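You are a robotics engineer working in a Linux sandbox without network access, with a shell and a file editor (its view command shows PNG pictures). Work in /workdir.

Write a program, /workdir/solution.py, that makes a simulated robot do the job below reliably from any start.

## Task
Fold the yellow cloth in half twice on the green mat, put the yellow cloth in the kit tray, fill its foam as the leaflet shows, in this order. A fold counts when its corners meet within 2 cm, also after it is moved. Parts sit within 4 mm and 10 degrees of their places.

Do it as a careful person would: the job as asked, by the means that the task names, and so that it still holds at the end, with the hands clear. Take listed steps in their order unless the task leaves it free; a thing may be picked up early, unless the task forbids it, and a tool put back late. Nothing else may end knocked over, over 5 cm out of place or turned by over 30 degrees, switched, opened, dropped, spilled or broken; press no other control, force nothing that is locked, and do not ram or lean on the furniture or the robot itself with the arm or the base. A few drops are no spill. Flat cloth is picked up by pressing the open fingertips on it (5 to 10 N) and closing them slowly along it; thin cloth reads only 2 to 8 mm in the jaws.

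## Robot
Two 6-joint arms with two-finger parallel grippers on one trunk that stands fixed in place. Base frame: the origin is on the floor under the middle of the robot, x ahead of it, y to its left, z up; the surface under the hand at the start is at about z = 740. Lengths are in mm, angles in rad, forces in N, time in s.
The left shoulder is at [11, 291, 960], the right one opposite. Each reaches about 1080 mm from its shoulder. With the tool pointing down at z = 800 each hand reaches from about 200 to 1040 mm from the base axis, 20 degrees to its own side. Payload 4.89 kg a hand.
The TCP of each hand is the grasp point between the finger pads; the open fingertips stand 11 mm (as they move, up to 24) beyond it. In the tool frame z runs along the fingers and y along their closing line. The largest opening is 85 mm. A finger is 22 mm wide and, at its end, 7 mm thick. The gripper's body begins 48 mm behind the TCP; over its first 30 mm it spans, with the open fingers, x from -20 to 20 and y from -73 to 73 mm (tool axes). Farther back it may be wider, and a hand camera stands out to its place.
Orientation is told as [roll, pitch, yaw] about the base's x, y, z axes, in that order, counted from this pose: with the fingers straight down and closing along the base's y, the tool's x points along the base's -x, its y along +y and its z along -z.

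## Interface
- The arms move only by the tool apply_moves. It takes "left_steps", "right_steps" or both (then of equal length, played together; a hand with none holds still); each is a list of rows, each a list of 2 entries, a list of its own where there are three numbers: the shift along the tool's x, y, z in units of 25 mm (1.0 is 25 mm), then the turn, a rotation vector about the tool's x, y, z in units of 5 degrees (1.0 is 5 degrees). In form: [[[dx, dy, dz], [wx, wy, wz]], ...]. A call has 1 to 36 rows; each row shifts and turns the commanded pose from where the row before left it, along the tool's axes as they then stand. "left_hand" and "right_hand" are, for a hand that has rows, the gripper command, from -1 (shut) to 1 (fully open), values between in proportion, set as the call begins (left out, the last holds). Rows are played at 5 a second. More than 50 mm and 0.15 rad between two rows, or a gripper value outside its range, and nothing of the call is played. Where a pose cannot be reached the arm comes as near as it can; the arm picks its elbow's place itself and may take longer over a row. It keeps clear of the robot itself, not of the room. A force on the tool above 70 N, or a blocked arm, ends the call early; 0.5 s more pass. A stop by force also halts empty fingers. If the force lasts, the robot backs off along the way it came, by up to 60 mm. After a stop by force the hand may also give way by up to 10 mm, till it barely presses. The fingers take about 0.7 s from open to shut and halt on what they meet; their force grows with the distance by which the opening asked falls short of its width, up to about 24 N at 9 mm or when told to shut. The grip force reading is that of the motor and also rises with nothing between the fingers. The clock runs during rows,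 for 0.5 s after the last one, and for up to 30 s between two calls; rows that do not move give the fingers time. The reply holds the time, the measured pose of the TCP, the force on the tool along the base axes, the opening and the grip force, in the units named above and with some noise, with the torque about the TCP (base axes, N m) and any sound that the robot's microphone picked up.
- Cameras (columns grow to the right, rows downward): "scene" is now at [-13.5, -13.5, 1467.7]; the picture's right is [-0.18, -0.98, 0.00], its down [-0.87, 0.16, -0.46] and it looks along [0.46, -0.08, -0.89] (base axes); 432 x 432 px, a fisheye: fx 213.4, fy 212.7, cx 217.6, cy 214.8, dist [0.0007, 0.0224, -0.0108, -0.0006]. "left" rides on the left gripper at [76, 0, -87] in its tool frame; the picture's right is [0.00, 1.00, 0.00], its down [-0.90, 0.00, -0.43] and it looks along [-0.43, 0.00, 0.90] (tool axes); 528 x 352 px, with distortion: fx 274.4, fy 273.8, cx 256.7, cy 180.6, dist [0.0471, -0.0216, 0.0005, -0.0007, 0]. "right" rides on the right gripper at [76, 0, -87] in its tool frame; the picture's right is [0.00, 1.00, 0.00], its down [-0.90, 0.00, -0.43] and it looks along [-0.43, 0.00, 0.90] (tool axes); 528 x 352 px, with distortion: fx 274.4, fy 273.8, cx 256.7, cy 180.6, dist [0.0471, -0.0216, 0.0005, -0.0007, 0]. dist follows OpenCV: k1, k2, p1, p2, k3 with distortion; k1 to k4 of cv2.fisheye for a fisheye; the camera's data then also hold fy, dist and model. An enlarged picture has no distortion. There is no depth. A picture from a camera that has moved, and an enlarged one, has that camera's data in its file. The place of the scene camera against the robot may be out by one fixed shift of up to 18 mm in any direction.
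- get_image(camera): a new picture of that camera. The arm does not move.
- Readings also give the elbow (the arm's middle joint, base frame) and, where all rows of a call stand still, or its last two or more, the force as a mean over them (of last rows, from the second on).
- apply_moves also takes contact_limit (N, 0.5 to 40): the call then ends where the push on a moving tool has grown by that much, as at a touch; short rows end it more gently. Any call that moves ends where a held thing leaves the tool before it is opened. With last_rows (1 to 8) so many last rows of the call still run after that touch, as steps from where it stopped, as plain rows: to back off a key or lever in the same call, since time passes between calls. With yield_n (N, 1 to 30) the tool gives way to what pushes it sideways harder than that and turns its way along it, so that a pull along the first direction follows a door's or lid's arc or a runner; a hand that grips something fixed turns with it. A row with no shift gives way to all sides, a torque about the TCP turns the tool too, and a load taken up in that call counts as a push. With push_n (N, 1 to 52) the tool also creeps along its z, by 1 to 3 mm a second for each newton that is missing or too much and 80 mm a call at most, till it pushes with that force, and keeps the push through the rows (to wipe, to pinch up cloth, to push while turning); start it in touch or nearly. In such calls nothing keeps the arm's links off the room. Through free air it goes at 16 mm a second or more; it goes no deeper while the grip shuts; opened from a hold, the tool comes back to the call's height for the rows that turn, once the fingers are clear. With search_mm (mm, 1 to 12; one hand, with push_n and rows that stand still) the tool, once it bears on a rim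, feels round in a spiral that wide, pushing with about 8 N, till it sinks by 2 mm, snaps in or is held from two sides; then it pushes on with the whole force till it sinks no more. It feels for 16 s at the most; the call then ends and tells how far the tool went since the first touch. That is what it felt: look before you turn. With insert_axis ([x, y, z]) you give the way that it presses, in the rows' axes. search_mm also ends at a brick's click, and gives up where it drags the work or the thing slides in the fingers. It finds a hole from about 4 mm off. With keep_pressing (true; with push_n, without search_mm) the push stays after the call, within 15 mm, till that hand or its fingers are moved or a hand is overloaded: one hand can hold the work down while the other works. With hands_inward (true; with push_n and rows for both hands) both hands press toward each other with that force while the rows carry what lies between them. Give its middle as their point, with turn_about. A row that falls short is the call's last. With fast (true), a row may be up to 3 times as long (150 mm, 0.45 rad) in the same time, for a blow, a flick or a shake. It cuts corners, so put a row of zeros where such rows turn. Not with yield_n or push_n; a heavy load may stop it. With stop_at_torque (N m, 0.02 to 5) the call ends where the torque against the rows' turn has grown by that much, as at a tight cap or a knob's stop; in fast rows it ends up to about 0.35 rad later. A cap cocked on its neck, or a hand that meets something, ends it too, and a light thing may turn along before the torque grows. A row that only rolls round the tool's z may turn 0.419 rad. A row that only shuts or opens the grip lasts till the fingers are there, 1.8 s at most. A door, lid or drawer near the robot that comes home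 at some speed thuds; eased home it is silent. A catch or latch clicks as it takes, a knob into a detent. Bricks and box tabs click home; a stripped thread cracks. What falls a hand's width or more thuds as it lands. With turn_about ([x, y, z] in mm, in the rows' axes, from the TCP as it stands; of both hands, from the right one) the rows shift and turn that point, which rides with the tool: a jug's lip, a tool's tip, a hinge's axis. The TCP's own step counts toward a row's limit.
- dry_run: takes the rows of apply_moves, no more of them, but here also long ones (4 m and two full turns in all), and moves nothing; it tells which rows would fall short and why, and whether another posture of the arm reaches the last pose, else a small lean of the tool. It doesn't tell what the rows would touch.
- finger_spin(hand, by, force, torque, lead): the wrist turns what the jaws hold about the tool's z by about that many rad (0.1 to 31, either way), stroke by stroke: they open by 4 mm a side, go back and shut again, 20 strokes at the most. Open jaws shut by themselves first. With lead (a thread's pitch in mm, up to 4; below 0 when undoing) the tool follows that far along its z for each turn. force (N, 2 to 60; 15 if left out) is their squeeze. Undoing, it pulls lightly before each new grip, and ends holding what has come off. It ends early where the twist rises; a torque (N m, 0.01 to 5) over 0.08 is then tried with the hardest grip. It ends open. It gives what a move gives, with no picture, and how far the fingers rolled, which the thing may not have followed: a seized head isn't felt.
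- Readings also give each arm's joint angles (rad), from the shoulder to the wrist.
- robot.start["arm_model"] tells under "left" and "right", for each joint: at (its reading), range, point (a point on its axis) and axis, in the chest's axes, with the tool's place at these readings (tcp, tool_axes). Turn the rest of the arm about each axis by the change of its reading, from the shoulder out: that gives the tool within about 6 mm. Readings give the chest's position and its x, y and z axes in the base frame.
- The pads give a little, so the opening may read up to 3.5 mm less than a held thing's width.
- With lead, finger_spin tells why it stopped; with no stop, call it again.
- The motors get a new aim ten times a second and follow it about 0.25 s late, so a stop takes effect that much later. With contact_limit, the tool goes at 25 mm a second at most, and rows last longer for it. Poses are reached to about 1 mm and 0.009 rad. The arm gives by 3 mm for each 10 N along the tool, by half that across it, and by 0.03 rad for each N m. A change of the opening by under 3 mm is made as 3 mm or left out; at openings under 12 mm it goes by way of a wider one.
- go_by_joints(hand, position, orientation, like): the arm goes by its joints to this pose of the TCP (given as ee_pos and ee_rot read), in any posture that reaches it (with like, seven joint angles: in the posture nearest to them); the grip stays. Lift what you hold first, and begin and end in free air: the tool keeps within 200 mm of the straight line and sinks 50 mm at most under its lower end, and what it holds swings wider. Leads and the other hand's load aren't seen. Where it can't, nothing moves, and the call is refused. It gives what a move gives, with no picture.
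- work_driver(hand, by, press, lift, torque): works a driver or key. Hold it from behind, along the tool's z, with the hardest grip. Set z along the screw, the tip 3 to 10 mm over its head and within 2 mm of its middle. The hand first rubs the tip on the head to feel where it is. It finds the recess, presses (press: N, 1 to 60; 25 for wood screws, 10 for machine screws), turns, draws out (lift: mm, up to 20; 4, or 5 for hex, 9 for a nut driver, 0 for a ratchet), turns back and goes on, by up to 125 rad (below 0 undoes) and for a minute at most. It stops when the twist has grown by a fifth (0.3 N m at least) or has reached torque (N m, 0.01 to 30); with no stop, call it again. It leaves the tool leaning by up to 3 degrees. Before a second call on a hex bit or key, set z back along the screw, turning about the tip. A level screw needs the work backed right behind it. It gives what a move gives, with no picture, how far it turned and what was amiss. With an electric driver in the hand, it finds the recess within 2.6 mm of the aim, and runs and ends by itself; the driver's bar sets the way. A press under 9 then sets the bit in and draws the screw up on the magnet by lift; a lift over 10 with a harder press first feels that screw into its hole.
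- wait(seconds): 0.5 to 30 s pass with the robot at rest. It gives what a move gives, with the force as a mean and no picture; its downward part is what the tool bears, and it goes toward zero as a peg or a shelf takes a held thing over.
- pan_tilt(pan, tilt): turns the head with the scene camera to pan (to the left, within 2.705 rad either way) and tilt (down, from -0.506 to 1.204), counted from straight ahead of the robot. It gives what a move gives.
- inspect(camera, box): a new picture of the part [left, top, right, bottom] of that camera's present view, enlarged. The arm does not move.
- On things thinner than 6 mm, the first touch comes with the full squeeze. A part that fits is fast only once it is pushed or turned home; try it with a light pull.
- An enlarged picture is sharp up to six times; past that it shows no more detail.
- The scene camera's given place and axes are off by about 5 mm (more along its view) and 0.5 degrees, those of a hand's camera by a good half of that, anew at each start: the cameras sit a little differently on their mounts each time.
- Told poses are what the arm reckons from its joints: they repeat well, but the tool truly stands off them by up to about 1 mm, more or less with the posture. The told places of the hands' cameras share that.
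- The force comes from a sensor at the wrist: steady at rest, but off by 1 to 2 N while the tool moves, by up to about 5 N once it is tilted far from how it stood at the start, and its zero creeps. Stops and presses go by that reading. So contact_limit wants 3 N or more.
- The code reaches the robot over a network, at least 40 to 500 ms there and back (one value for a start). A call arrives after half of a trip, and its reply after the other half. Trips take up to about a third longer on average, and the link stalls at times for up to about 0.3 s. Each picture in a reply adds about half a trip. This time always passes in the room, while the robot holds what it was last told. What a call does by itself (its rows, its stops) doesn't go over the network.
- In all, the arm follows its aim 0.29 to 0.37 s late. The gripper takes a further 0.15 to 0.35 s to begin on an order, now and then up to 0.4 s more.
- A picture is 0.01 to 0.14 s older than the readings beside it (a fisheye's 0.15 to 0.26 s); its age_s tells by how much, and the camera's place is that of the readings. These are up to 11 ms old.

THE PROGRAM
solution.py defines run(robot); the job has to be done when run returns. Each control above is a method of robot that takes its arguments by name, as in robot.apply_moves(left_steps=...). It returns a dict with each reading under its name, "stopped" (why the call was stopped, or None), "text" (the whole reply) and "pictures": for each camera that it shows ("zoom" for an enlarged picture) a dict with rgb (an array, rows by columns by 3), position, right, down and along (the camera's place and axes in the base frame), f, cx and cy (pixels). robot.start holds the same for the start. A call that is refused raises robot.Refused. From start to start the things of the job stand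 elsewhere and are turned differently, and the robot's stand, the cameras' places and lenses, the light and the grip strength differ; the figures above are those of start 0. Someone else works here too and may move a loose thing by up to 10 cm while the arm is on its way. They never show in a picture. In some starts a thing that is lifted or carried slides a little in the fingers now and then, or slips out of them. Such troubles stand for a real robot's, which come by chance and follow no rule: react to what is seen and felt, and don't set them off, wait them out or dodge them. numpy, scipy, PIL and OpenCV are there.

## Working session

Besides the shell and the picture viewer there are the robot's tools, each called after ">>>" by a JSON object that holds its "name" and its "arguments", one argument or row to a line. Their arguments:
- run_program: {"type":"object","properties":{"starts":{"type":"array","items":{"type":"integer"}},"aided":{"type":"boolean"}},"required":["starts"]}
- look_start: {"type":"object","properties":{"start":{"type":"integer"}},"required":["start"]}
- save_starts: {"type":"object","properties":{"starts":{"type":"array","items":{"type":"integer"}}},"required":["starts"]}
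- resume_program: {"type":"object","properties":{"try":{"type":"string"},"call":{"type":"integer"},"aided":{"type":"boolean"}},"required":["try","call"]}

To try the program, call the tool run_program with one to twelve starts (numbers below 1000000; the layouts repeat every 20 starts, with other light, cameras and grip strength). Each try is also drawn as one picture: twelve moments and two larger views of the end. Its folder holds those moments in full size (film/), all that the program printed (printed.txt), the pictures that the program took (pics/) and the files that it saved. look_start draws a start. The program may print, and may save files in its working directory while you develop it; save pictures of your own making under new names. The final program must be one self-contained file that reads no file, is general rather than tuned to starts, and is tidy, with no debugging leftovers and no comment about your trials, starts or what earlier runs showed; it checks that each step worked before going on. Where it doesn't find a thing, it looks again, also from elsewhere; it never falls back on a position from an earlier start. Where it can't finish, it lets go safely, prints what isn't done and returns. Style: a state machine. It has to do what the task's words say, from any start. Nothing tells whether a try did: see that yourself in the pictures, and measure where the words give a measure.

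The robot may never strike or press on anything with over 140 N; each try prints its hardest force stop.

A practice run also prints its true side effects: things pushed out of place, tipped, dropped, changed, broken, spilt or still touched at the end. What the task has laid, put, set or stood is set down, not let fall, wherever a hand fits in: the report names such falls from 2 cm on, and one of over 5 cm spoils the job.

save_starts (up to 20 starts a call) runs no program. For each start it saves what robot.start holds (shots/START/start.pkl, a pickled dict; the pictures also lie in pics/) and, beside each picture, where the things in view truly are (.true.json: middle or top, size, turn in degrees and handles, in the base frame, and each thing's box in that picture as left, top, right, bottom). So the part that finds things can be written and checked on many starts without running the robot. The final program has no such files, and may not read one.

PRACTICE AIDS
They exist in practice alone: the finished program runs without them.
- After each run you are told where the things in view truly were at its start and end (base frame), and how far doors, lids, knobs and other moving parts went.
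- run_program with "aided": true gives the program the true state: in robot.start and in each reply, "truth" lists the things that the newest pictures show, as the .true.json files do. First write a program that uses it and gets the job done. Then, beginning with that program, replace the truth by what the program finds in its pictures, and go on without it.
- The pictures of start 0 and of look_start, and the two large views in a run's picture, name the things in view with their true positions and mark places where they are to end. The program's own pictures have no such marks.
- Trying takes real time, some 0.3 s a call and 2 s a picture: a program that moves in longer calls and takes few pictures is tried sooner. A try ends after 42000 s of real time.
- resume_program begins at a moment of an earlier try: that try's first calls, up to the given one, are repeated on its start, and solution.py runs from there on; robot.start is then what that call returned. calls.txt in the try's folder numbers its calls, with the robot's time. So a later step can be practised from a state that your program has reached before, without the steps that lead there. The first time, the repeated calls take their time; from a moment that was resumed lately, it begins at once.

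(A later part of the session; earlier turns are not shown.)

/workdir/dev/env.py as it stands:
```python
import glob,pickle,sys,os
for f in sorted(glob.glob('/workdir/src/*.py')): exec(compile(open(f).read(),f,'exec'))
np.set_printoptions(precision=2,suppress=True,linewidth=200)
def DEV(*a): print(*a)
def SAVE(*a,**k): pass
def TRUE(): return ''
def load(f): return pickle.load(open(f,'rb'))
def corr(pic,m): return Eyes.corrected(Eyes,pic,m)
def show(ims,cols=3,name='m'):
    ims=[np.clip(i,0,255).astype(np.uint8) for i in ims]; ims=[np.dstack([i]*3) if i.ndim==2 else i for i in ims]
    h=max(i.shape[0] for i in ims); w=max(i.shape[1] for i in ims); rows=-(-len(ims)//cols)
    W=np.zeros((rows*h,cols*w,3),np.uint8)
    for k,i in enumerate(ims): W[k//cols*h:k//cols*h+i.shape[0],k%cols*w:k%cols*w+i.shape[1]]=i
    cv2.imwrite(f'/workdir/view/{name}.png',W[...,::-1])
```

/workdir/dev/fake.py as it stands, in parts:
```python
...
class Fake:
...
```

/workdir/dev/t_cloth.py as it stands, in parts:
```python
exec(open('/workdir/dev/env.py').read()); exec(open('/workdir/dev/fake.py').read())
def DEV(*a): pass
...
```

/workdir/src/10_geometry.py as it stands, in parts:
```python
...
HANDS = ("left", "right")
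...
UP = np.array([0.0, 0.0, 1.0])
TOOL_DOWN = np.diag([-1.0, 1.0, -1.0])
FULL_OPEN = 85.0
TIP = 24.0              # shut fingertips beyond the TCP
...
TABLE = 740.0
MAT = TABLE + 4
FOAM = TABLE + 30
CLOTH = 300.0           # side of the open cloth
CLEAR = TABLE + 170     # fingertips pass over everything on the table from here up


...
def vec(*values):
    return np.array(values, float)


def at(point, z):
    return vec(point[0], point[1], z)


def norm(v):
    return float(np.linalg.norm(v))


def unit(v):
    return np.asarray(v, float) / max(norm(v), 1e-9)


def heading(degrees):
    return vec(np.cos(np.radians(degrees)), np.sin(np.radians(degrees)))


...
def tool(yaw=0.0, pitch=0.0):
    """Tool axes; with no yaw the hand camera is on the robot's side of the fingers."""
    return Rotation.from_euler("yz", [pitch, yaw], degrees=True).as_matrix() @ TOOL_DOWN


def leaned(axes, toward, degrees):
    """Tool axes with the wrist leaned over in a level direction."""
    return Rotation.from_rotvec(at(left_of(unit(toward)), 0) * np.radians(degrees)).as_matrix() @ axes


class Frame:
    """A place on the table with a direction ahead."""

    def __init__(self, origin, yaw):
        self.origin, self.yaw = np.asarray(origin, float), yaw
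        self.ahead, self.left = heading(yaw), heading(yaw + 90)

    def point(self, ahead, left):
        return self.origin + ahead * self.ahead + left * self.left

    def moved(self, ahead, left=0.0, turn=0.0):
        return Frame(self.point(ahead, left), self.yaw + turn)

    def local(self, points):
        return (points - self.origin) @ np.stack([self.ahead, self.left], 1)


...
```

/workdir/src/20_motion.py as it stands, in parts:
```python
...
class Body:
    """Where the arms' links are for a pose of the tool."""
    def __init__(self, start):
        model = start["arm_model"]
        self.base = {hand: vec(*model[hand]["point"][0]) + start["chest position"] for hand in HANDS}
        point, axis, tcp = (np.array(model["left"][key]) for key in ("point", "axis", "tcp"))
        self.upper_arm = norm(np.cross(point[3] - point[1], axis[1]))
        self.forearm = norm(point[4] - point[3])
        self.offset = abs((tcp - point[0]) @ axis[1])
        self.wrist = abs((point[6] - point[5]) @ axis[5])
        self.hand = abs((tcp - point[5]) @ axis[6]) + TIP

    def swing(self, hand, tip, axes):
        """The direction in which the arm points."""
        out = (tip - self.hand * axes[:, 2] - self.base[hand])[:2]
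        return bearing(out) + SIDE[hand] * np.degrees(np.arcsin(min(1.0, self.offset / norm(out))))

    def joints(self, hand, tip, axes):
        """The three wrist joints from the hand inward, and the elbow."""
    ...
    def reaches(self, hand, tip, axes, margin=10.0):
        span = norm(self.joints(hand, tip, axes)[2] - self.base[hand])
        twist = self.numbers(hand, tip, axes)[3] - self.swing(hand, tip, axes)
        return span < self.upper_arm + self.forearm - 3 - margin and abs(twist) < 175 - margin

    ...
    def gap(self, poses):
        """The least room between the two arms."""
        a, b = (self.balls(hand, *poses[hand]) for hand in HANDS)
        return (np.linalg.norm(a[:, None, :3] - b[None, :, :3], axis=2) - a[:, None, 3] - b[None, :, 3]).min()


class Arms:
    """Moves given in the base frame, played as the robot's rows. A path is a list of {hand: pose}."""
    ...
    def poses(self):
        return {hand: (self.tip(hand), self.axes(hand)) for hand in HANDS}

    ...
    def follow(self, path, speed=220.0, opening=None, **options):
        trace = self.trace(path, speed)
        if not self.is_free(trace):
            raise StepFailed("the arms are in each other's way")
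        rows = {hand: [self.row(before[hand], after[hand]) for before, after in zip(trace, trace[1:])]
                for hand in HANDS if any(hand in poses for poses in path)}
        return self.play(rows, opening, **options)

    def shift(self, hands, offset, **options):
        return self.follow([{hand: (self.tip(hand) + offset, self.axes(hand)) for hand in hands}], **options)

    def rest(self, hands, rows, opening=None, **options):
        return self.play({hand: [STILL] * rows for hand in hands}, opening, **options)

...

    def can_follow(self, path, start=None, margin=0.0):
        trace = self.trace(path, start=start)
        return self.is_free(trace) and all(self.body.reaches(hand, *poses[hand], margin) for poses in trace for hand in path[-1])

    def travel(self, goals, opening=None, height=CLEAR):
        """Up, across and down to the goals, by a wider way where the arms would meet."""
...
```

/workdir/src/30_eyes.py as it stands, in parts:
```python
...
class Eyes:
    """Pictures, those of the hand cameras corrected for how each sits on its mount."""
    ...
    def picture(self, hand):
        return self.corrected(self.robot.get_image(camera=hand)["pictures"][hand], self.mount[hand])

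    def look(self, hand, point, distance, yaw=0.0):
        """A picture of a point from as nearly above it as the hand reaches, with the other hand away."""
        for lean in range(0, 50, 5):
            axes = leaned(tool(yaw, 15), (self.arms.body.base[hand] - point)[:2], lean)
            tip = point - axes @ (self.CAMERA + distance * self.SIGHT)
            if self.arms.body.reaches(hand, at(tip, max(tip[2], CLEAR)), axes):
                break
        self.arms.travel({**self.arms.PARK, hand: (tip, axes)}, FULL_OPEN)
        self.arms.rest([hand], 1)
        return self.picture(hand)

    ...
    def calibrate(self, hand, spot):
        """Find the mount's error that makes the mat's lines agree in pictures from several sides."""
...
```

```bash
cd /workdir; for d in runs/099_*; do echo $d; cat $d/res.txt | cut -c1-220; grep -hi "reach\|STOP\|sound" $d/log.txt | grep -v "touch" | cut -c1-260; done
```

```text
runs/099_start20
15 calibrate right [2.12, 3.78, -6.66, -0.22, -0.1, -0.09] 224 207 0.152
22 FAILED stopped in row 30 (right hand): the arm was blocked (forearm on something outside); the commanded pose is now the measured one
     STOP stopped in row 30 (right hand): the arm was blocked (forearm on something outside); the commanded pose is now the measured one
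## FAILED stopped in row 30 (right hand): the arm was blocked (forearm on something outside); the commanded pose is now the measured one
runs/099_start21
15 calibrate right [1.29, 0.9, -4.81, 0.21, 0.08, -0.1] 258 251 0.13
25 FAILED stopped in row 2 (right hand): the arm was blocked (forearm on something outside); the commanded pose is now the measured one
     STOP stopped in row 2 (right hand): the arm was blocked (forearm on something outside); the commanded pose is now the measured one
## FAILED stopped in row 2 (right hand): the arm was blocked (forearm on something outside); the commanded pose is now the measured one
runs/099_start22
15 calibrate right [-1.19, 0.58, 0.79, -0.44, -0.37, -0.16] 224 218 0.137
25 FAILED stopped in row 2 (right hand): the arm was blocked (forearm on something outside); the commanded pose is now the measured one
     STOP stopped in row 2 (right hand): the arm was blocked (forearm on something outside); the commanded pose is now the measured one
## FAILED stopped in row 2 (right hand): the arm was blocked (forearm on something outside); the commanded pose is now the measured one
runs/099_start24
15 calibrate right [-2.38, -3.76, -2.89, 0.07, -0.2, -0.2] 266 246 0.155
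25 FAILED stopped in row 3 (right hand): the arm was blocked (forearm on something outside); the commanded pose is now the measured one
     STOP stopped in row 3 (right hand): the arm was blocked (forearm on something outside); the commanded pose is now the measured one
## FAILED stopped in row 3 (right hand): the arm was blocked (forearm on something outside); the commanded pose is now the measured one
runs/099_start26
15 calibrate right [0.02, -0.34, 1.41, -0.03, 0.1, 0.17] 220 212 0.134
42 grip blue spray bottle None 30.4 30.8 [ 806. -470.  789.] ([806.0, -470.0, 789.0], -100.0, 0)
46 over 30.4 [ 851.8 -227.5  834.8] ([852.0, -228.0, 825.0], 170.0, 0)
48 down stopped in row 10 (right hand) 746.5 [-0.7 -0.9  0.7]
52 seat ([852.0, -228.0, 793.0], 170.0, 0) [122.  62.]
67 grip red primer bottle None 21.6 30.5 [ 874. -468.  774.] ([874.0, -468.0, 774.0], 58.0, 0)
71 over 21.6 [ 852.6 -289.3  815.8] ([852.0, -290.0, 813.0], -114.0, 0)
73 down stopped in row 10 (right hand) 744.2 [-0.2 -0.3  0.4]
77 seat ([852.0, -289.0, 778.0], -115.0, 0) [122.   1.]
92 grip green wax tube None 26.9 31.0 [ 722. -473.  780.] ([722.0, -473.0, 780.0], -132.0, 0)
96 over 26.9 [ 852.7 -350.5  822.3] ([852.0, -351.0, 818.0], 138.0, 0)
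98 down stopped in row 10 (right hand) 744.7 [-0.4 -0.7  1.2]
102 seat ([852.0, -350.0, 784.0], 137.0, 0) [122. -60.]
117 grip pocket squeegee None 2.3 25.2 [ 609. -445.  789.] ([609.0, -445.0, 789.0], -90.0, 0)
121 over 2.3 [ 801.6 -240.5  841.6] ([801.0, -240.0, 822.0], -90.0, 0)
123 down stopped in row 9 (right hand): 744.2 [ 0.2 -0.5  0.5]
127 seat ([800.0, -241.0, 789.0], -90.0, 2) [70. 49.]
142 grip felt block None 17.9 31.4 [ 862. -530.  770.] ([862.0, -530.0, 770.0], -168.0, 0)
147 LOST stopped in row 7 (right hand): the held thing left the tool; the commanded pose is now the measured one [ 844. -473.  894.] ([854.0, -504.0, 770.0], 178.0, 0)
151 seat ([854.0, -504.0, 770.0], 178.0, 0) [ 124. -214.]
     STOP stopped in row 10 (right hand): the force on the tool changed by as much as was asked; the commanded pose now lies on the row's line, as far along as the tool g
## down stopped in row 10 (right hand) 746.5 [-0.7 -0.9  0.7]
     STOP stopped in row 10 (right hand): the force on the tool changed by as much as was asked; the commanded pose now lies on the row's line, as far along as the tool g
## down stopped in row 10 (right hand) 744.2 [-0.2 -0.3  0.4]
     STOP stopped in row 10 (right hand): the force on the tool changed by as much as was asked; the commanded pose now lies on the row's line, as far along as the tool g
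## down stopped in row 10 (right hand) 744.7 [-0.4 -0.7  1.2]
     STOP stopped in row 9 (right hand): the force on the tool changed by as much as was asked; the commanded pose now lies on the row's line, as far along as the tool go
## down stopped in row 9 (right hand): 744.2 [ 0.2 -0.5  0.5]
     STOP stopped in row 7 (right hand): the held thing left the tool; the commanded pose is now the measured one
## LOST stopped in row 7 (right hand): the held thing left the tool; the commanded pose is now the measured one [ 844. -473.  894.] ([854.0, -504.0, 770.0], 178.0, 0)
runs/099_start28
15 calibrate right [0.89, -3.61, 0.06, -0.06, -0.0, -0.42] 288 251 0.212
42 grip blue spray bottle None 30.4 36.7 [ 698. -439.  789.] ([697.0, -439.0, 789.0], -10.0, 0)
46 over 30.4 [ 802.8 -176.9  833.5] ([803.0, -177.0, 826.0], -70.0, 0)
48 down stopped in row 9 (right hand): 744.2 [-0.4  0.3  0.7]
52 seat ([803.0, -177.0, 793.0], -70.0, 0) [123.  63.]
67 grip red primer bottle None 21.7 36.9 [ 774. -457.  774.] ([774.0, -457.0, 774.0], -23.0, 0)
71 over 21.7 [ 802.5 -239.7  814.5] ([802.0, -240.0, 811.0], -114.0, 0)
73 down stopped in row 9 (right hand): 744.3 [-0.6  0.5  0.1]
77 seat ([802.0, -240.0, 778.0], -114.0, 0) [122.   0.]
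81 FAILED stopped in row 9 (right hand): the arm was blocked (forearm on something outside); the commanded pose is now the measured one
     STOP stopped in row 9 (right hand): the force on the tool changed by as much as was asked; the commanded pose now lies on the row's line, as far along as the tool go
## down stopped in row 9 (right hand): 744.2 [-0.4  0.3  0.7]
     STOP stopped in row 9 (right hand): the force on the tool changed by as much as was asked; the commanded pose now lies on the row's line, as far along as the tool go
## down stopped in row 9 (right hand): 744.3 [-0.6  0.5  0.1]
     STOP stopped in row 9 (right hand): the arm was blocked (forearm on something outside); the commanded pose is now the measured one
## FAILED stopped in row 9 (right hand): the arm was blocked (forearm on something outside); the commanded pose is now the measured one
runs/099_start30
15 calibrate right [-3.13, 0.2, 3.83, 0.08, 0.19, 0.06] 220 213 0.144
31 FAILED stopped in row 9 (right hand): the arm was blocked (forearm on something outside); the commanded pose is now the measured one
     STOP stopped in row 9 (right hand): the arm was blocked (forearm on something outside); the commanded pose is now the measured one
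## FAILED stopped in row 9 (right hand): the arm was blocked (forearm on something outside); the commanded pose is now the measured one
runs/099_start31
15 calibrate right [-1.07, -2.0, -4.56, -0.29, -0.03, -0.21] 264 232 0.256
25 FAILED stopped in row 3 (right hand): the arm was blocked (forearm on something outside); the commanded pose is now the measured one
     STOP stopped in row 3 (right hand): the arm was blocked (forearm on something outside); the commanded pose is now the measured one
## FAILED stopped in row 3 (right hand): the arm was blocked (forearm on something outside); the commanded pose is now the measured one
runs/099_start32
15 calibrate right [-0.38, 0.18, 0.56, 0.11, -0.35, 0.04] 234 209 0.156
25 FAILED stopped in row 3 (right hand): the arm was blocked (forearm on something outside); the commanded pose is now the measured one
     STOP stopped in row 3 (right hand): the arm was blocked (forearm on something outside); the commanded pose is now the measured one
## FAILED stopped in row 3 (right hand): the arm was blocked (forearm on something outside); the commanded pose is now the measured one
runs/099_start33
15 calibrate right [0.28, -2.2, 3.93, -0.36, 0.23, -0.06] 180 151 0.233
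25 FAILED stopped in row 3 (right hand): the arm was blocked (forearm on something outside); the commanded pose is now the measured one
     STOP stopped in row 3 (right hand): the arm was blocked (forearm on something outside); the commanded pose is now the measured one
## FAILED stopped in row 3 (right hand): the arm was blocked (forearm on something outside); the commanded pose is now the measured one
```

```bash
cd /workdir && python3 - <<'E'
exec(open('dev/env.py').read())
import re
s=load('shots/0/start.pkl'); b=Body(s)
print(s['arm_model']['right'], b.__dict__)
for d in sorted(glob.glob('runs/099_*')):
    L=open(d+'/log.txt').read().split('\n'); n=int(d.split('start')[-1])%20
    T={t['name']+('_top' if 'top' in t else ''):t for t in load(f'data/look{n}.pkl')['truth2']}; c=np.array(T['kit tray']['centre'][:2])
    worst=None
    for i,l in enumerate(L):
        m=re.match(r'\s+r \[(.*?)\] \[(.*?)\]',l)
        if m:
            p=np.array(m[1].split(),float); r=np.radians(np.array(m[2].split(),float)); A=Rotation.from_euler('xyz',r).as_matrix()@TOOL_DOWN
            J=b.joints('right',p+24*A[:,2],A); sw=b.swing('right',p+24*A[:,2],A)
            if 'blocked' in L[i+1]: print(d,c,'tip',p,'rel',p[1]-c[1],'swing %.1f'%sw,'inner',J[2][1]-c[1],'elbow',J[3],J[3][1]-c[1])
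            elif worst is None or J[3][1]<worst[0]: worst=(J[3][1],J[2][1])
    print('   free',np.array(worst)-c[1])
for n in range(20):
    s=load(f'shots/{n}/start.pkl'); T={t['name']+('_top' if 'top' in t else ''):t for t in load(f'data/look{n}.pkl')['truth2']}; c=np.array(T['kit tray']['centre'][:2])
    print(n,c[1],round(s['right_elbow'][1]-c[1]),s['chest position'],end='; ')
E
```

```text
{'at': [-0.14661, 0.05777, 0.0, 1.82945, 1.88757, 1.57062, -0.14678], 'range': [[-2.96706, 2.96706], [-1.65806, 1.95477], [0.0, 0.0], [0.03491, 2.86234], [-1.15192, 4.76475], [-2.96706, 2.96706], [-3.05433, 3.05433]], 'point': [[60.0, -420.0, 0.0], [80.2, -283.5, 0.0], [80.2, -283.5, 0.0], [85.3, -416.7, 424.3], [453.8, -471.1, 302.3], [472.4, -345.4, 302.3], [571.4, -360.0, 202.4]], 'axis': [[0.0, 0.0, 1.0], [0.1461, 0.9893, 0.0], [0.0, 0.0, 0.0], [0.1461, 0.9893, 0.0], [-0.1461, -0.9893, 0.0], [-0.9893, 0.1461, -0.0004], [0.0004, 0.0001, -1.0]], 'slides': [False, False, False, False, False, False, False], 'tcp': [571.4, -360.0, 60.3], 'tool_axes': [[-1.0, -0.0002, -0.0004], [-0.0002, 1.0, 0.0001], [0.0004, 0.0001, -1.0]]} {'base': {'left': array([ 60.1, 420. , 959.9]), 'right': array([  60.1, -420. ,  959.9])}, 'upper_arm': 424.95022204208493, 'forearm': 392.0698917285029, 'offset': np.float64(134.00745000000003), 'wrist': np.float64(99.95849999999997), 'hand': np.float64(266.02801999999997)}Traceback (most recent call last):
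  File "<stdin>", line 12, in <module>
ValueError: could not convert string to float: '519.9,'
```

```bash
cd /workdir && python3 - <<'E'
exec(open('dev/env.py').read())
import re
s=load('shots/0/start.pkl'); b=Body(s)
for d in sorted(glob.glob('runs/099_*')):
    L=open(d+'/log.txt').read().replace(',',' ').split('\n'); n=int(d.split('start')[-1])%20
    T={t['name']+('_top' if 'top' in t else ''):t for t in load(f'data/look{n}.pkl')['truth2']}; c=np.array(T['kit tray']['centre'][:2])
    worst=None
    for i,l in enumerate(L):
        m=re.match(r'\s+r \[(.*?)\] \[(.*?)\]',l)
        if m:
            p=np.array(m[1].split(),float); r=np.radians(np.array(m[2].split(),float)); A=Rotation.from_euler('xyz',r).as_matrix()@TOOL_DOWN
            J=b.joints('right',p+24*A[:,2],A); sw=b.swing('right',p+24*A[:,2],A)
            if 'blocked' in L[i+1]: print(d[5:],c,'tip',p,'rel %.0f'%(p[1]-c[1]),'swing %.1f'%sw,'inner',J[2],'%.0f'%(J[2][1]-c[1]),'elbow %.0f'%(J[3][1]-c[1]))
            elif worst is None or J[2][1]<worst: worst=J[2][1]
    print('   free %.0f'%(worst-c[1]))
E
```

```text
099_start20 [ 730. -190.] tip [ 724.9 -428.  1043.9] rel -238 swing -12.3 inner [ 598.22 -537.7  1285.78] -348 elbow -265
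   free -258
099_start21 [ 680. -190.] tip [ 672.9 -431.8 1043.2] rel -242 swing -13.8 inner [ 543.63 -538.66 1285.18] -349 elbow -257
   free -357
099_start22 [ 680. -190.] tip [ 672.  -430.8 1043.1] rel -241 swing -13.7 inner [ 542.78 -537.5  1284.98] -348 elbow -257
   free -357
099_start24 [ 630. -190.] tip [ 613.  -435.6 1043.4] rel -246 swing -15.6 inner [ 481.01 -537.32 1285.48] -347 elbow -245
   free -356
   free -346
099_start28 [ 680. -240.] tip [ 711.1 -489.   933.4] rel -249 swing -17.9 inner [ 574.31 -586.54 1175.38] -347 elbow -237
   free -352
099_start30 [ 680. -240.] tip [ 763.7 -496.4  930.2] rel -256 swing -17.2 inner [ 627.42 -596.11 1171.96] -356 elbow -248
   free -352
099_start31 [ 680. -190.] tip [ 668.9 -443.4 1042.6] rel -253 swing -14.9 inner [ 537.75 -546.86 1284.53] -357 elbow -259
   free -357
099_start32 [ 630. -190.] tip [ 611.6 -437.5 1044.3] rel -248 swing -15.7 inner [ 479.99 -537.92 1286.49] -348 elbow -245
   free -356
099_start33 [ 680. -190.] tip [ 666.6 -434.2 1042.3] rel -244 swing -14.0 inner [ 536.72 -538.52 1283.95] -349 elbow -256
   free -357
```

```bash
cd /workdir
python3 - <<'E'
import re
p='/workdir/src/20_motion.py'; s=open(p).read()
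s=s.replace('''        self.hand = abs((tcp - point[5]) @ axis[6]) + TIP
''','''        self.hand = abs((tcp - point[5]) @ axis[6]) + TIP
        self.wall = -np.inf     # y of the wall on the right, once it has been seen
''')
s=s.replace('''        """The least room between the two arms."""
        a, b = (self.balls(hand, *poses[hand]) for hand in HANDS)
        return (np.linalg.norm(a[:, None, :3] - b[None, :, :3], axis=2) - a[:, None, 3] - b[None, :, 3]).min()
''','''        """The least room that the arms have to each other and to the wall."""
        left, right = (self.balls(hand, *poses[hand]) for hand in HANDS)
        return min(room(left, right), (right[:, 1] - right[:, 3]).min() - self.wall)
''')
s=s.replace('''"the arms are in each other's way"''','"the arms have no room"')
s=s.replace('''    def can_follow(self''','''    def can_stand(self, hand, tip, axes):
        """Whether a hand can come down to a pose while the other one is parked."""
        return (self.body.reaches(hand, at(tip, max(tip[2], CLEAR)), axes)
                and self.body.gap({**self.PARK, hand: (tip, axes)}) > self.LEAST_GAP + 4)

    def can_follow(self''')
open(p,'w').write(s)
p='/workdir/src/10_geometry.py'; s=open(p).read()
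s=s.replace('''class Frame:''','''def room(balls, others):
    """The least room between two sets of balls, each in rows of x, y, z, radius."""
    return (np.linalg.norm(balls[:, None, :3] - others[:, :3], axis=2) - balls[:, None, 3] - others[:, 3]).min()


class Frame:''')
open(p,'w').write(s)
p='/workdir/src/30_eyes.py'; s=open(p).read()
s=s.replace('''    def look(self, hand, point, distance, yaw=0.0):
        """A picture of a point from as nearly above it as the hand reaches, with the other hand away."""
        for lean in range(0, 50, 5):
            axes = leaned(tool(yaw, 15), (self.arms.body.base[hand] - point)[:2], lean)
            tip = point - axes @ (self.CAMERA + distance * self.SIGHT)
            if self.arms.body.reaches(hand, at(tip, max(tip[2], CLEAR)), axes):
                break
        self.arms.travel({**self.arms.PARK, hand: (tip, axes)}, FULL_OPEN)
''','''    def look(self, hand, point, distance, yaw=0.0, slant=0.0):
        """A picture of a point from as near that slant as the hand gets, with the other hand away."""
        for lean, toward in product(range(0, 50, 5), ((self.arms.body.base[hand] - point)[:2], heading(90))):
            axes = leaned(tool(yaw, 15 - slant), toward, lean)
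            tip = point - axes @ (self.CAMERA + distance * self.SIGHT)
            tip[2] = max(tip[2], HOVER)
            if self.arms.can_stand(hand, tip, axes):
                break
        self.arms.travel({**self.arms.PARK, hand: (tip, axes)}, FULL_OPEN)
''')
open(p,'w').write(s)
p='/workdir/src/10_geometry.py'; s=open(p).read()
s=s.replace('''CLEAR = TABLE + 170     # fingertips pass over everything on the table from here up
''','''HOVER = TABLE + 120     # fingertips stand over everything on the table from here up
CLEAR = TABLE + 170     # and travel at this height
''')
open(p,'w').write(s)
E
cat > src/50_kit.py <<'E'
# --------------------------------------------------------------------- kit

class Part(namedtuple("Part", "name size grip seat")):
    """Size: thickness, width, height. Grip: how far down the fingertips go. Seat: its place in the tray's frame."""

    @property
    def is_round(self):
        return self.size[0] == self.size[1]

    def balls(self, frame, floor):
        thickness, width, height = self.size
        sides = np.linspace(-1, 1, int(width / max(thickness, 10))) * (width - thickness) / 2
        return np.array([[*frame.point(0, left), z, thickness / 2] for left in sides
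                         for z in np.linspace(floor, floor + height - thickness / 4, 9)])


PARTS = (Part("blue spray bottle", (32, 32, 98), 42, (122.4, 62.8)),
         Part("red primer bottle", (22, 22, 68), 30, (122.4, 0.5)),
         Part("green wax tube", (27, 27, 80), 36, (122.4, -60.0)),
         Part("pocket squeegee", (2, 58, 90), 26, (71.8, 49.0)),
         Part("felt block", (18, 50, 60), 18, (72.4, -48.5)))


class Kit:
    """Filling the tray's foam."""

    HAND = "right"

    def __init__(self, arms, eyes):
        self.arms, self.eyes = arms, eyes
        self.tray = None
        self.places = {}        # of each part that has been seen: its frame and the height it stands on

    def awkwardness(self, part, tip, axes, opening):
        """How much a pose of the hand leans, and crowds the other parts and the leaflet that slopes up behind the tray."""
        if not self.arms.can_stand(self.HAND, tip, axes):
            return np.inf
        fingers = [[*(tip + axes @ vec(0, side * (opening / 2 + out), -back)), radius]
                   for side in (1, -1) for out, back, radius in ((2, 8, 9), (3, 28, 11), (17, 52, 15))]
        hand = np.concatenate([fingers, self.arms.body.balls(self.HAND, tip, axes)])
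        slope = unit(at(-self.tray.ahead, 0.65))
        rooms = [((hand[:, :3] - at(self.tray.point(165, 0), TABLE)) @ slope - hand[:, 3]).min()]
        rooms += [room(hand, other.balls(*place)) for other, place in self.places.items() if other != part]
        numbers = self.arms.body.numbers(self.HAND, tip, axes)
        return norm(numbers[4:]) + abs(numbers[3]) / 50 + sum(max(0, 20 - gap) ** 2 / 8 for gap in rooms)

    def grasp(self, part):
        """The best way to take a part: the pose and the width between the jaws."""
        frame, floor = self.places[part]
        tip = at(frame.origin, floor + part.size[2] - part.grip)
        ways = [(tip, tool(frame.yaw + turn, pitch), part.size[turn % 180 == 0])
                for turn in range(0, 360, 15 if part.is_round else 90) for pitch in range(-30, 45, 5)]
        return min(ways, key=lambda way: self.awkwardness(part, *way[:2], way[2] + 18) + way[2] / 5)


E
cat > dev/p1.py <<'E'
def run(robot):
    a=Arms(robot); e=Eyes(robot,a); H='right'; k=Kit(a,e)
    def st(p): t=SPY.truth[p.name]; return t['centre'],t['yaw'],t['tilt']
    def places():
        for p in PARTS: t=SPY.truth[p.name]; k.places[p]=Frame(t['centre'][:2],0 if p.is_round else t['yaw']+90),t['foot_top_z'][0]
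    a.travel(a.PARK); robot.pan_tilt(pan=-0.2,tilt=0.9); robot.get_image(camera='scene')
    tray=k.tray=Frame(SPY.truth['kit tray']['centre'][:2],0); m=tray.origin+[45,370]; a.body.wall=tray.origin[1]-410
    e.calibrate(H,m+vec(-100,-150)); _pickle.dump(e.mount,open('mountr.pkl','wb'))
    for x,y,yaw in ((-170,-150,-70),(40,-190,-100),(40,-190,100),(-170,-150,70)): e.look(H,at(tray.point(x,y),TABLE),420,yaw,20)
    for p in PARTS:
        e.look(H,at(tray.point(97,0),FOAM),240)
        t=SPY.truth['kit tray']; tray=k.tray=Frame(t['centre'][:2],t['yaw']+90)
        for _ in range(3):
            c=vec(*st(p)[0]); e.look(H,c+p.size[2]/2*UP,200,0,20); places(); tip,ax,w=k.grasp(p)
            hov=tip-ax[:,2]*(HOVER-tip[2])/-ax[2,2]
            a.travel({H:(hov,ax)},height=0); a.rest([H],1); e.picture(H)
            if norm(c-st(p)[0])<3: break
            DEV('MOVED',p.name,c,st(p))
        a.rest([H],1,w+18)
        a.follow([{H:(tip-(p.grip+8)*ax[:,2],ax)}]); s=a.follow([{H:(tip,ax)}],contact_limit=5)
        a.rest([H],1,0); a.rest([H],2); e.picture(H); DEV('grip',p.name[:5],s,a.width(H),a.body.numbers(H,tip,ax)[3:],vec(*st(p)[0])-c)
        try:
            a.shift([H],30*UP,speed=60)
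            goal=tray.point(*p.seat); up=p.size[2]-p.grip
            turns=range(0,360,15) if p.is_round else tray.yaw-k.places[p][0].yaw+vec(0,180)
            ax=min((Rotation.from_euler('z',t,degrees=True).as_matrix()@ax for t in turns),key=lambda x:k.awkwardness(p,at(goal,MAT+up),x,w+8))
            a.travel({H:(at(goal,FOAM+up+8),ax)},height=TABLE+112+up); a.rest([H],1); e.picture(H); DEV('over',a.body.numbers(H,tip,ax)[3:],st(p)[0]-a.tip(H)+(up-p.size[2]/2)*UP,st(p)[2])
            s=a.follow([{H:(at(goal,MAT+up-3),ax)}],speed=25,contact_limit=4); a.rest([H],2)
            DEV('down',bool(s),a.tip(H)[2]-up)
        except HoldLost as x: robot.wait(seconds=3); e.picture(H); robot.get_image(camera='scene'); DEV('LOST',a.tip(H),st(p))
        a.rest([H],1,max(w+8,13)); a.shift([H],-ax[:,2]*(p.grip+10),speed=100); a.travel({H:(at(a.tip(H),HOVER+10),a.axes(H))},height=0); a.rest([H],1,FULL_OPEN); e.picture(H)
        DEV('seat',st(p)[0][2]-p.size[2]/2,st(p)[2],tray.local(vec(*st(p)[0][:2]))-p.seat)
    e.look(H,at(tray.point(97,0),FOAM),260); e.look(H,at(tray.point(97,0),FOAM),300,0,30)
E
cat src/*.py dev/p1.py dev/wrap.py > solution.py
cat > dev/t_parts.py <<'E'
exec(open('dev/env.py').read()); exec(open('dev/fake.py').read()); import pickle as _pickle,types,time
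os.chdir('/tmp'); exec(open('/workdir/dev/p1.py').read())
Eyes.calibrate=lambda *a:None; Eyes.picture=lambda *a:None; Fake.pan_tilt=Fake.get_image=lambda *a,**k:None
for n in range(20):
    d=load(f'/workdir/data/look{n}.pkl'); SPY=types.SimpleNamespace(truth={t['name']+('_top' if 'top' in t else ''):t for t in d['truth']+d['truth2']})
    out=[]
    def DEV(*a):
        if a[0]=='grip': out.append(str(a[4].round().astype(int).tolist()))
        if a[0]=='over': out.append('>'+str(a[1].round().astype(int).tolist())+' ')
        if a[0]=='down':
            p=PARTS[len(out)//2-1]; c=np.array(SPY.truth['kit tray']['centre'][:2])+p.seat; SPY.truth[p.name].update(centre=[*c,744+p.size[2]/2],yaw=-90,foot_top_z=[744,0])
    t=time.time()
    try: run(Fake(n))
    except StepFailed as e: import traceback; print('FAIL',e,[f.lineno for f in traceback.extract_tb(e.__traceback__)])
    print(n,''.join(out).replace(', ',','),round(time.time()-t))
E
python3 dev/t_parts.py
```

```text
0 [0,0,0]>[0,0,0] [0,0,0]>[-60,0,0] [0,0,0]>[30,0,0] [90,0,0]>[90,0,0] [-51,-9,12]>[-90,0,15]  2
1 [-15,-5,1]>[0,-5,0] [60,8,13]>[-30,13,-8] [0,0,0]>[30,0,0] [90,0,0]>[90,0,0] [-50,0,0]>[90,0,0]  2
2 [0,0,0]>[0,0,0] [0,0,0]>[60,0,0] [0,0,0]>[30,0,0] [90,0,0]>[90,0,0] [54,15,20]>[90,0,25]  2
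3 [45,7,7]>[0,10,0] [0,0,0]>[60,0,0] [0,0,0]>[30,0,0] [90,0,0]>[90,0,0] [46,3,4]>[90,0,5]  2
4 [45,7,7]>[0,10,0] [0,0,0]>[60,0,0] [0,0,0]>[30,0,0] [90,0,0]>[90,0,0] [71,0,0]>[90,0,0]  2
5 [-30,-4,2]>[0,-5,0] [0,0,0]>[60,0,0] [0,0,0]>[30,0,0] [90,0,0]>[90,0,0] [68,6,14]>[0,15,0]  2
6 [0,0,0]>[0,0,0] [-15,0,0]>[60,0,0] [0,0,0]>[30,0,0] [90,0,0]>[90,0,0] [-78,-1,5]>[0,-5,0]  2
7 [60,5,9]>[0,10,0] [0,0,0]>[60,0,0] [0,0,0]>[30,0,0] [90,0,0]>[90,0,0] [24,0,0]>[-90,0,0]  2
8 [0,0,0]>[0,0,0] [0,-5,0]>[45,-4,-4] [60,10,17]>[-15,19,-5] [90,0,0]>[90,0,0] [83,0,0]>[-90,0,0]  2
9 [0,0,0]>[0,0,0] [0,0,0]>[60,0,0] [0,0,0]>[30,0,0] [90,0,0]>[90,0,0] [-61,-7,13]>[-90,0,15]  2
10 [-60,-8,13]>[0,-15,0] [0,0,0]>[60,0,0] [0,0,0]>[30,0,0] [90,0,0]>[90,0,0] [19,0,0]>[0,0,0]  2
11 [0,0,0]>[0,0,0] [0,0,0]>[60,0,0] [0,0,0]>[30,0,0] [90,0,0]>[90,0,0] [85,1,15]>[0,15,0]  2
12 [0,0,0]>[0,0,0] [-30,-4,2]>[45,-4,-4] [45,7,7]>[-15,10,-3] [90,0,0]>[90,0,0] [14,0,0]>[90,0,0]  2
13 [0,0,0]>[0,0,0] [0,0,0]>[60,0,0] [0,0,0]>[30,0,0] [90,0,0]>[90,0,0] [-86,-1,20]>[0,-20,0]  2
14 [0,0,0]>[0,0,0] [0,0,0]>[60,0,0] [0,0,0]>[30,0,0] [90,0,0]>[90,0,0] [13,0,0]>[90,0,0]  2
15 [0,0,0]>[0,0,0] [0,0,0]>[60,0,0] [-75,-1,5]>[15,-5,-1] [90,0,0]>[90,0,0] [-21,0,0]>[-90,0,0]  2
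16 [0,0,0]>[0,0,0] [30,4,2]>[-45,4,-4] [0,0,0]>[30,0,0] [90,0,0]>[90,0,0] [-51,0,0]>[-90,0,0]  2
17 [-15,-5,1]>[0,-5,0] [0,0,0]>[-60,0,0] [0,0,0]>[30,0,0] [90,0,0]>[90,0,0] [71,5,14]>[0,15,0]  2
18 [-30,-4,2]>[0,-5,0] [0,0,0]>[60,0,0] [75,4,14]>[-15,14,-4] [90,0,0]>[90,0,0] [23,0,0]>[90,0,0]  2
19 [90,0,10]>[0,10,0] [0,0,0]>[-60,0,0] [60,5,9]>[-15,10,-3] [90,0,0]>[90,0,0] [57,0,0]>[90,0,0]  1
```

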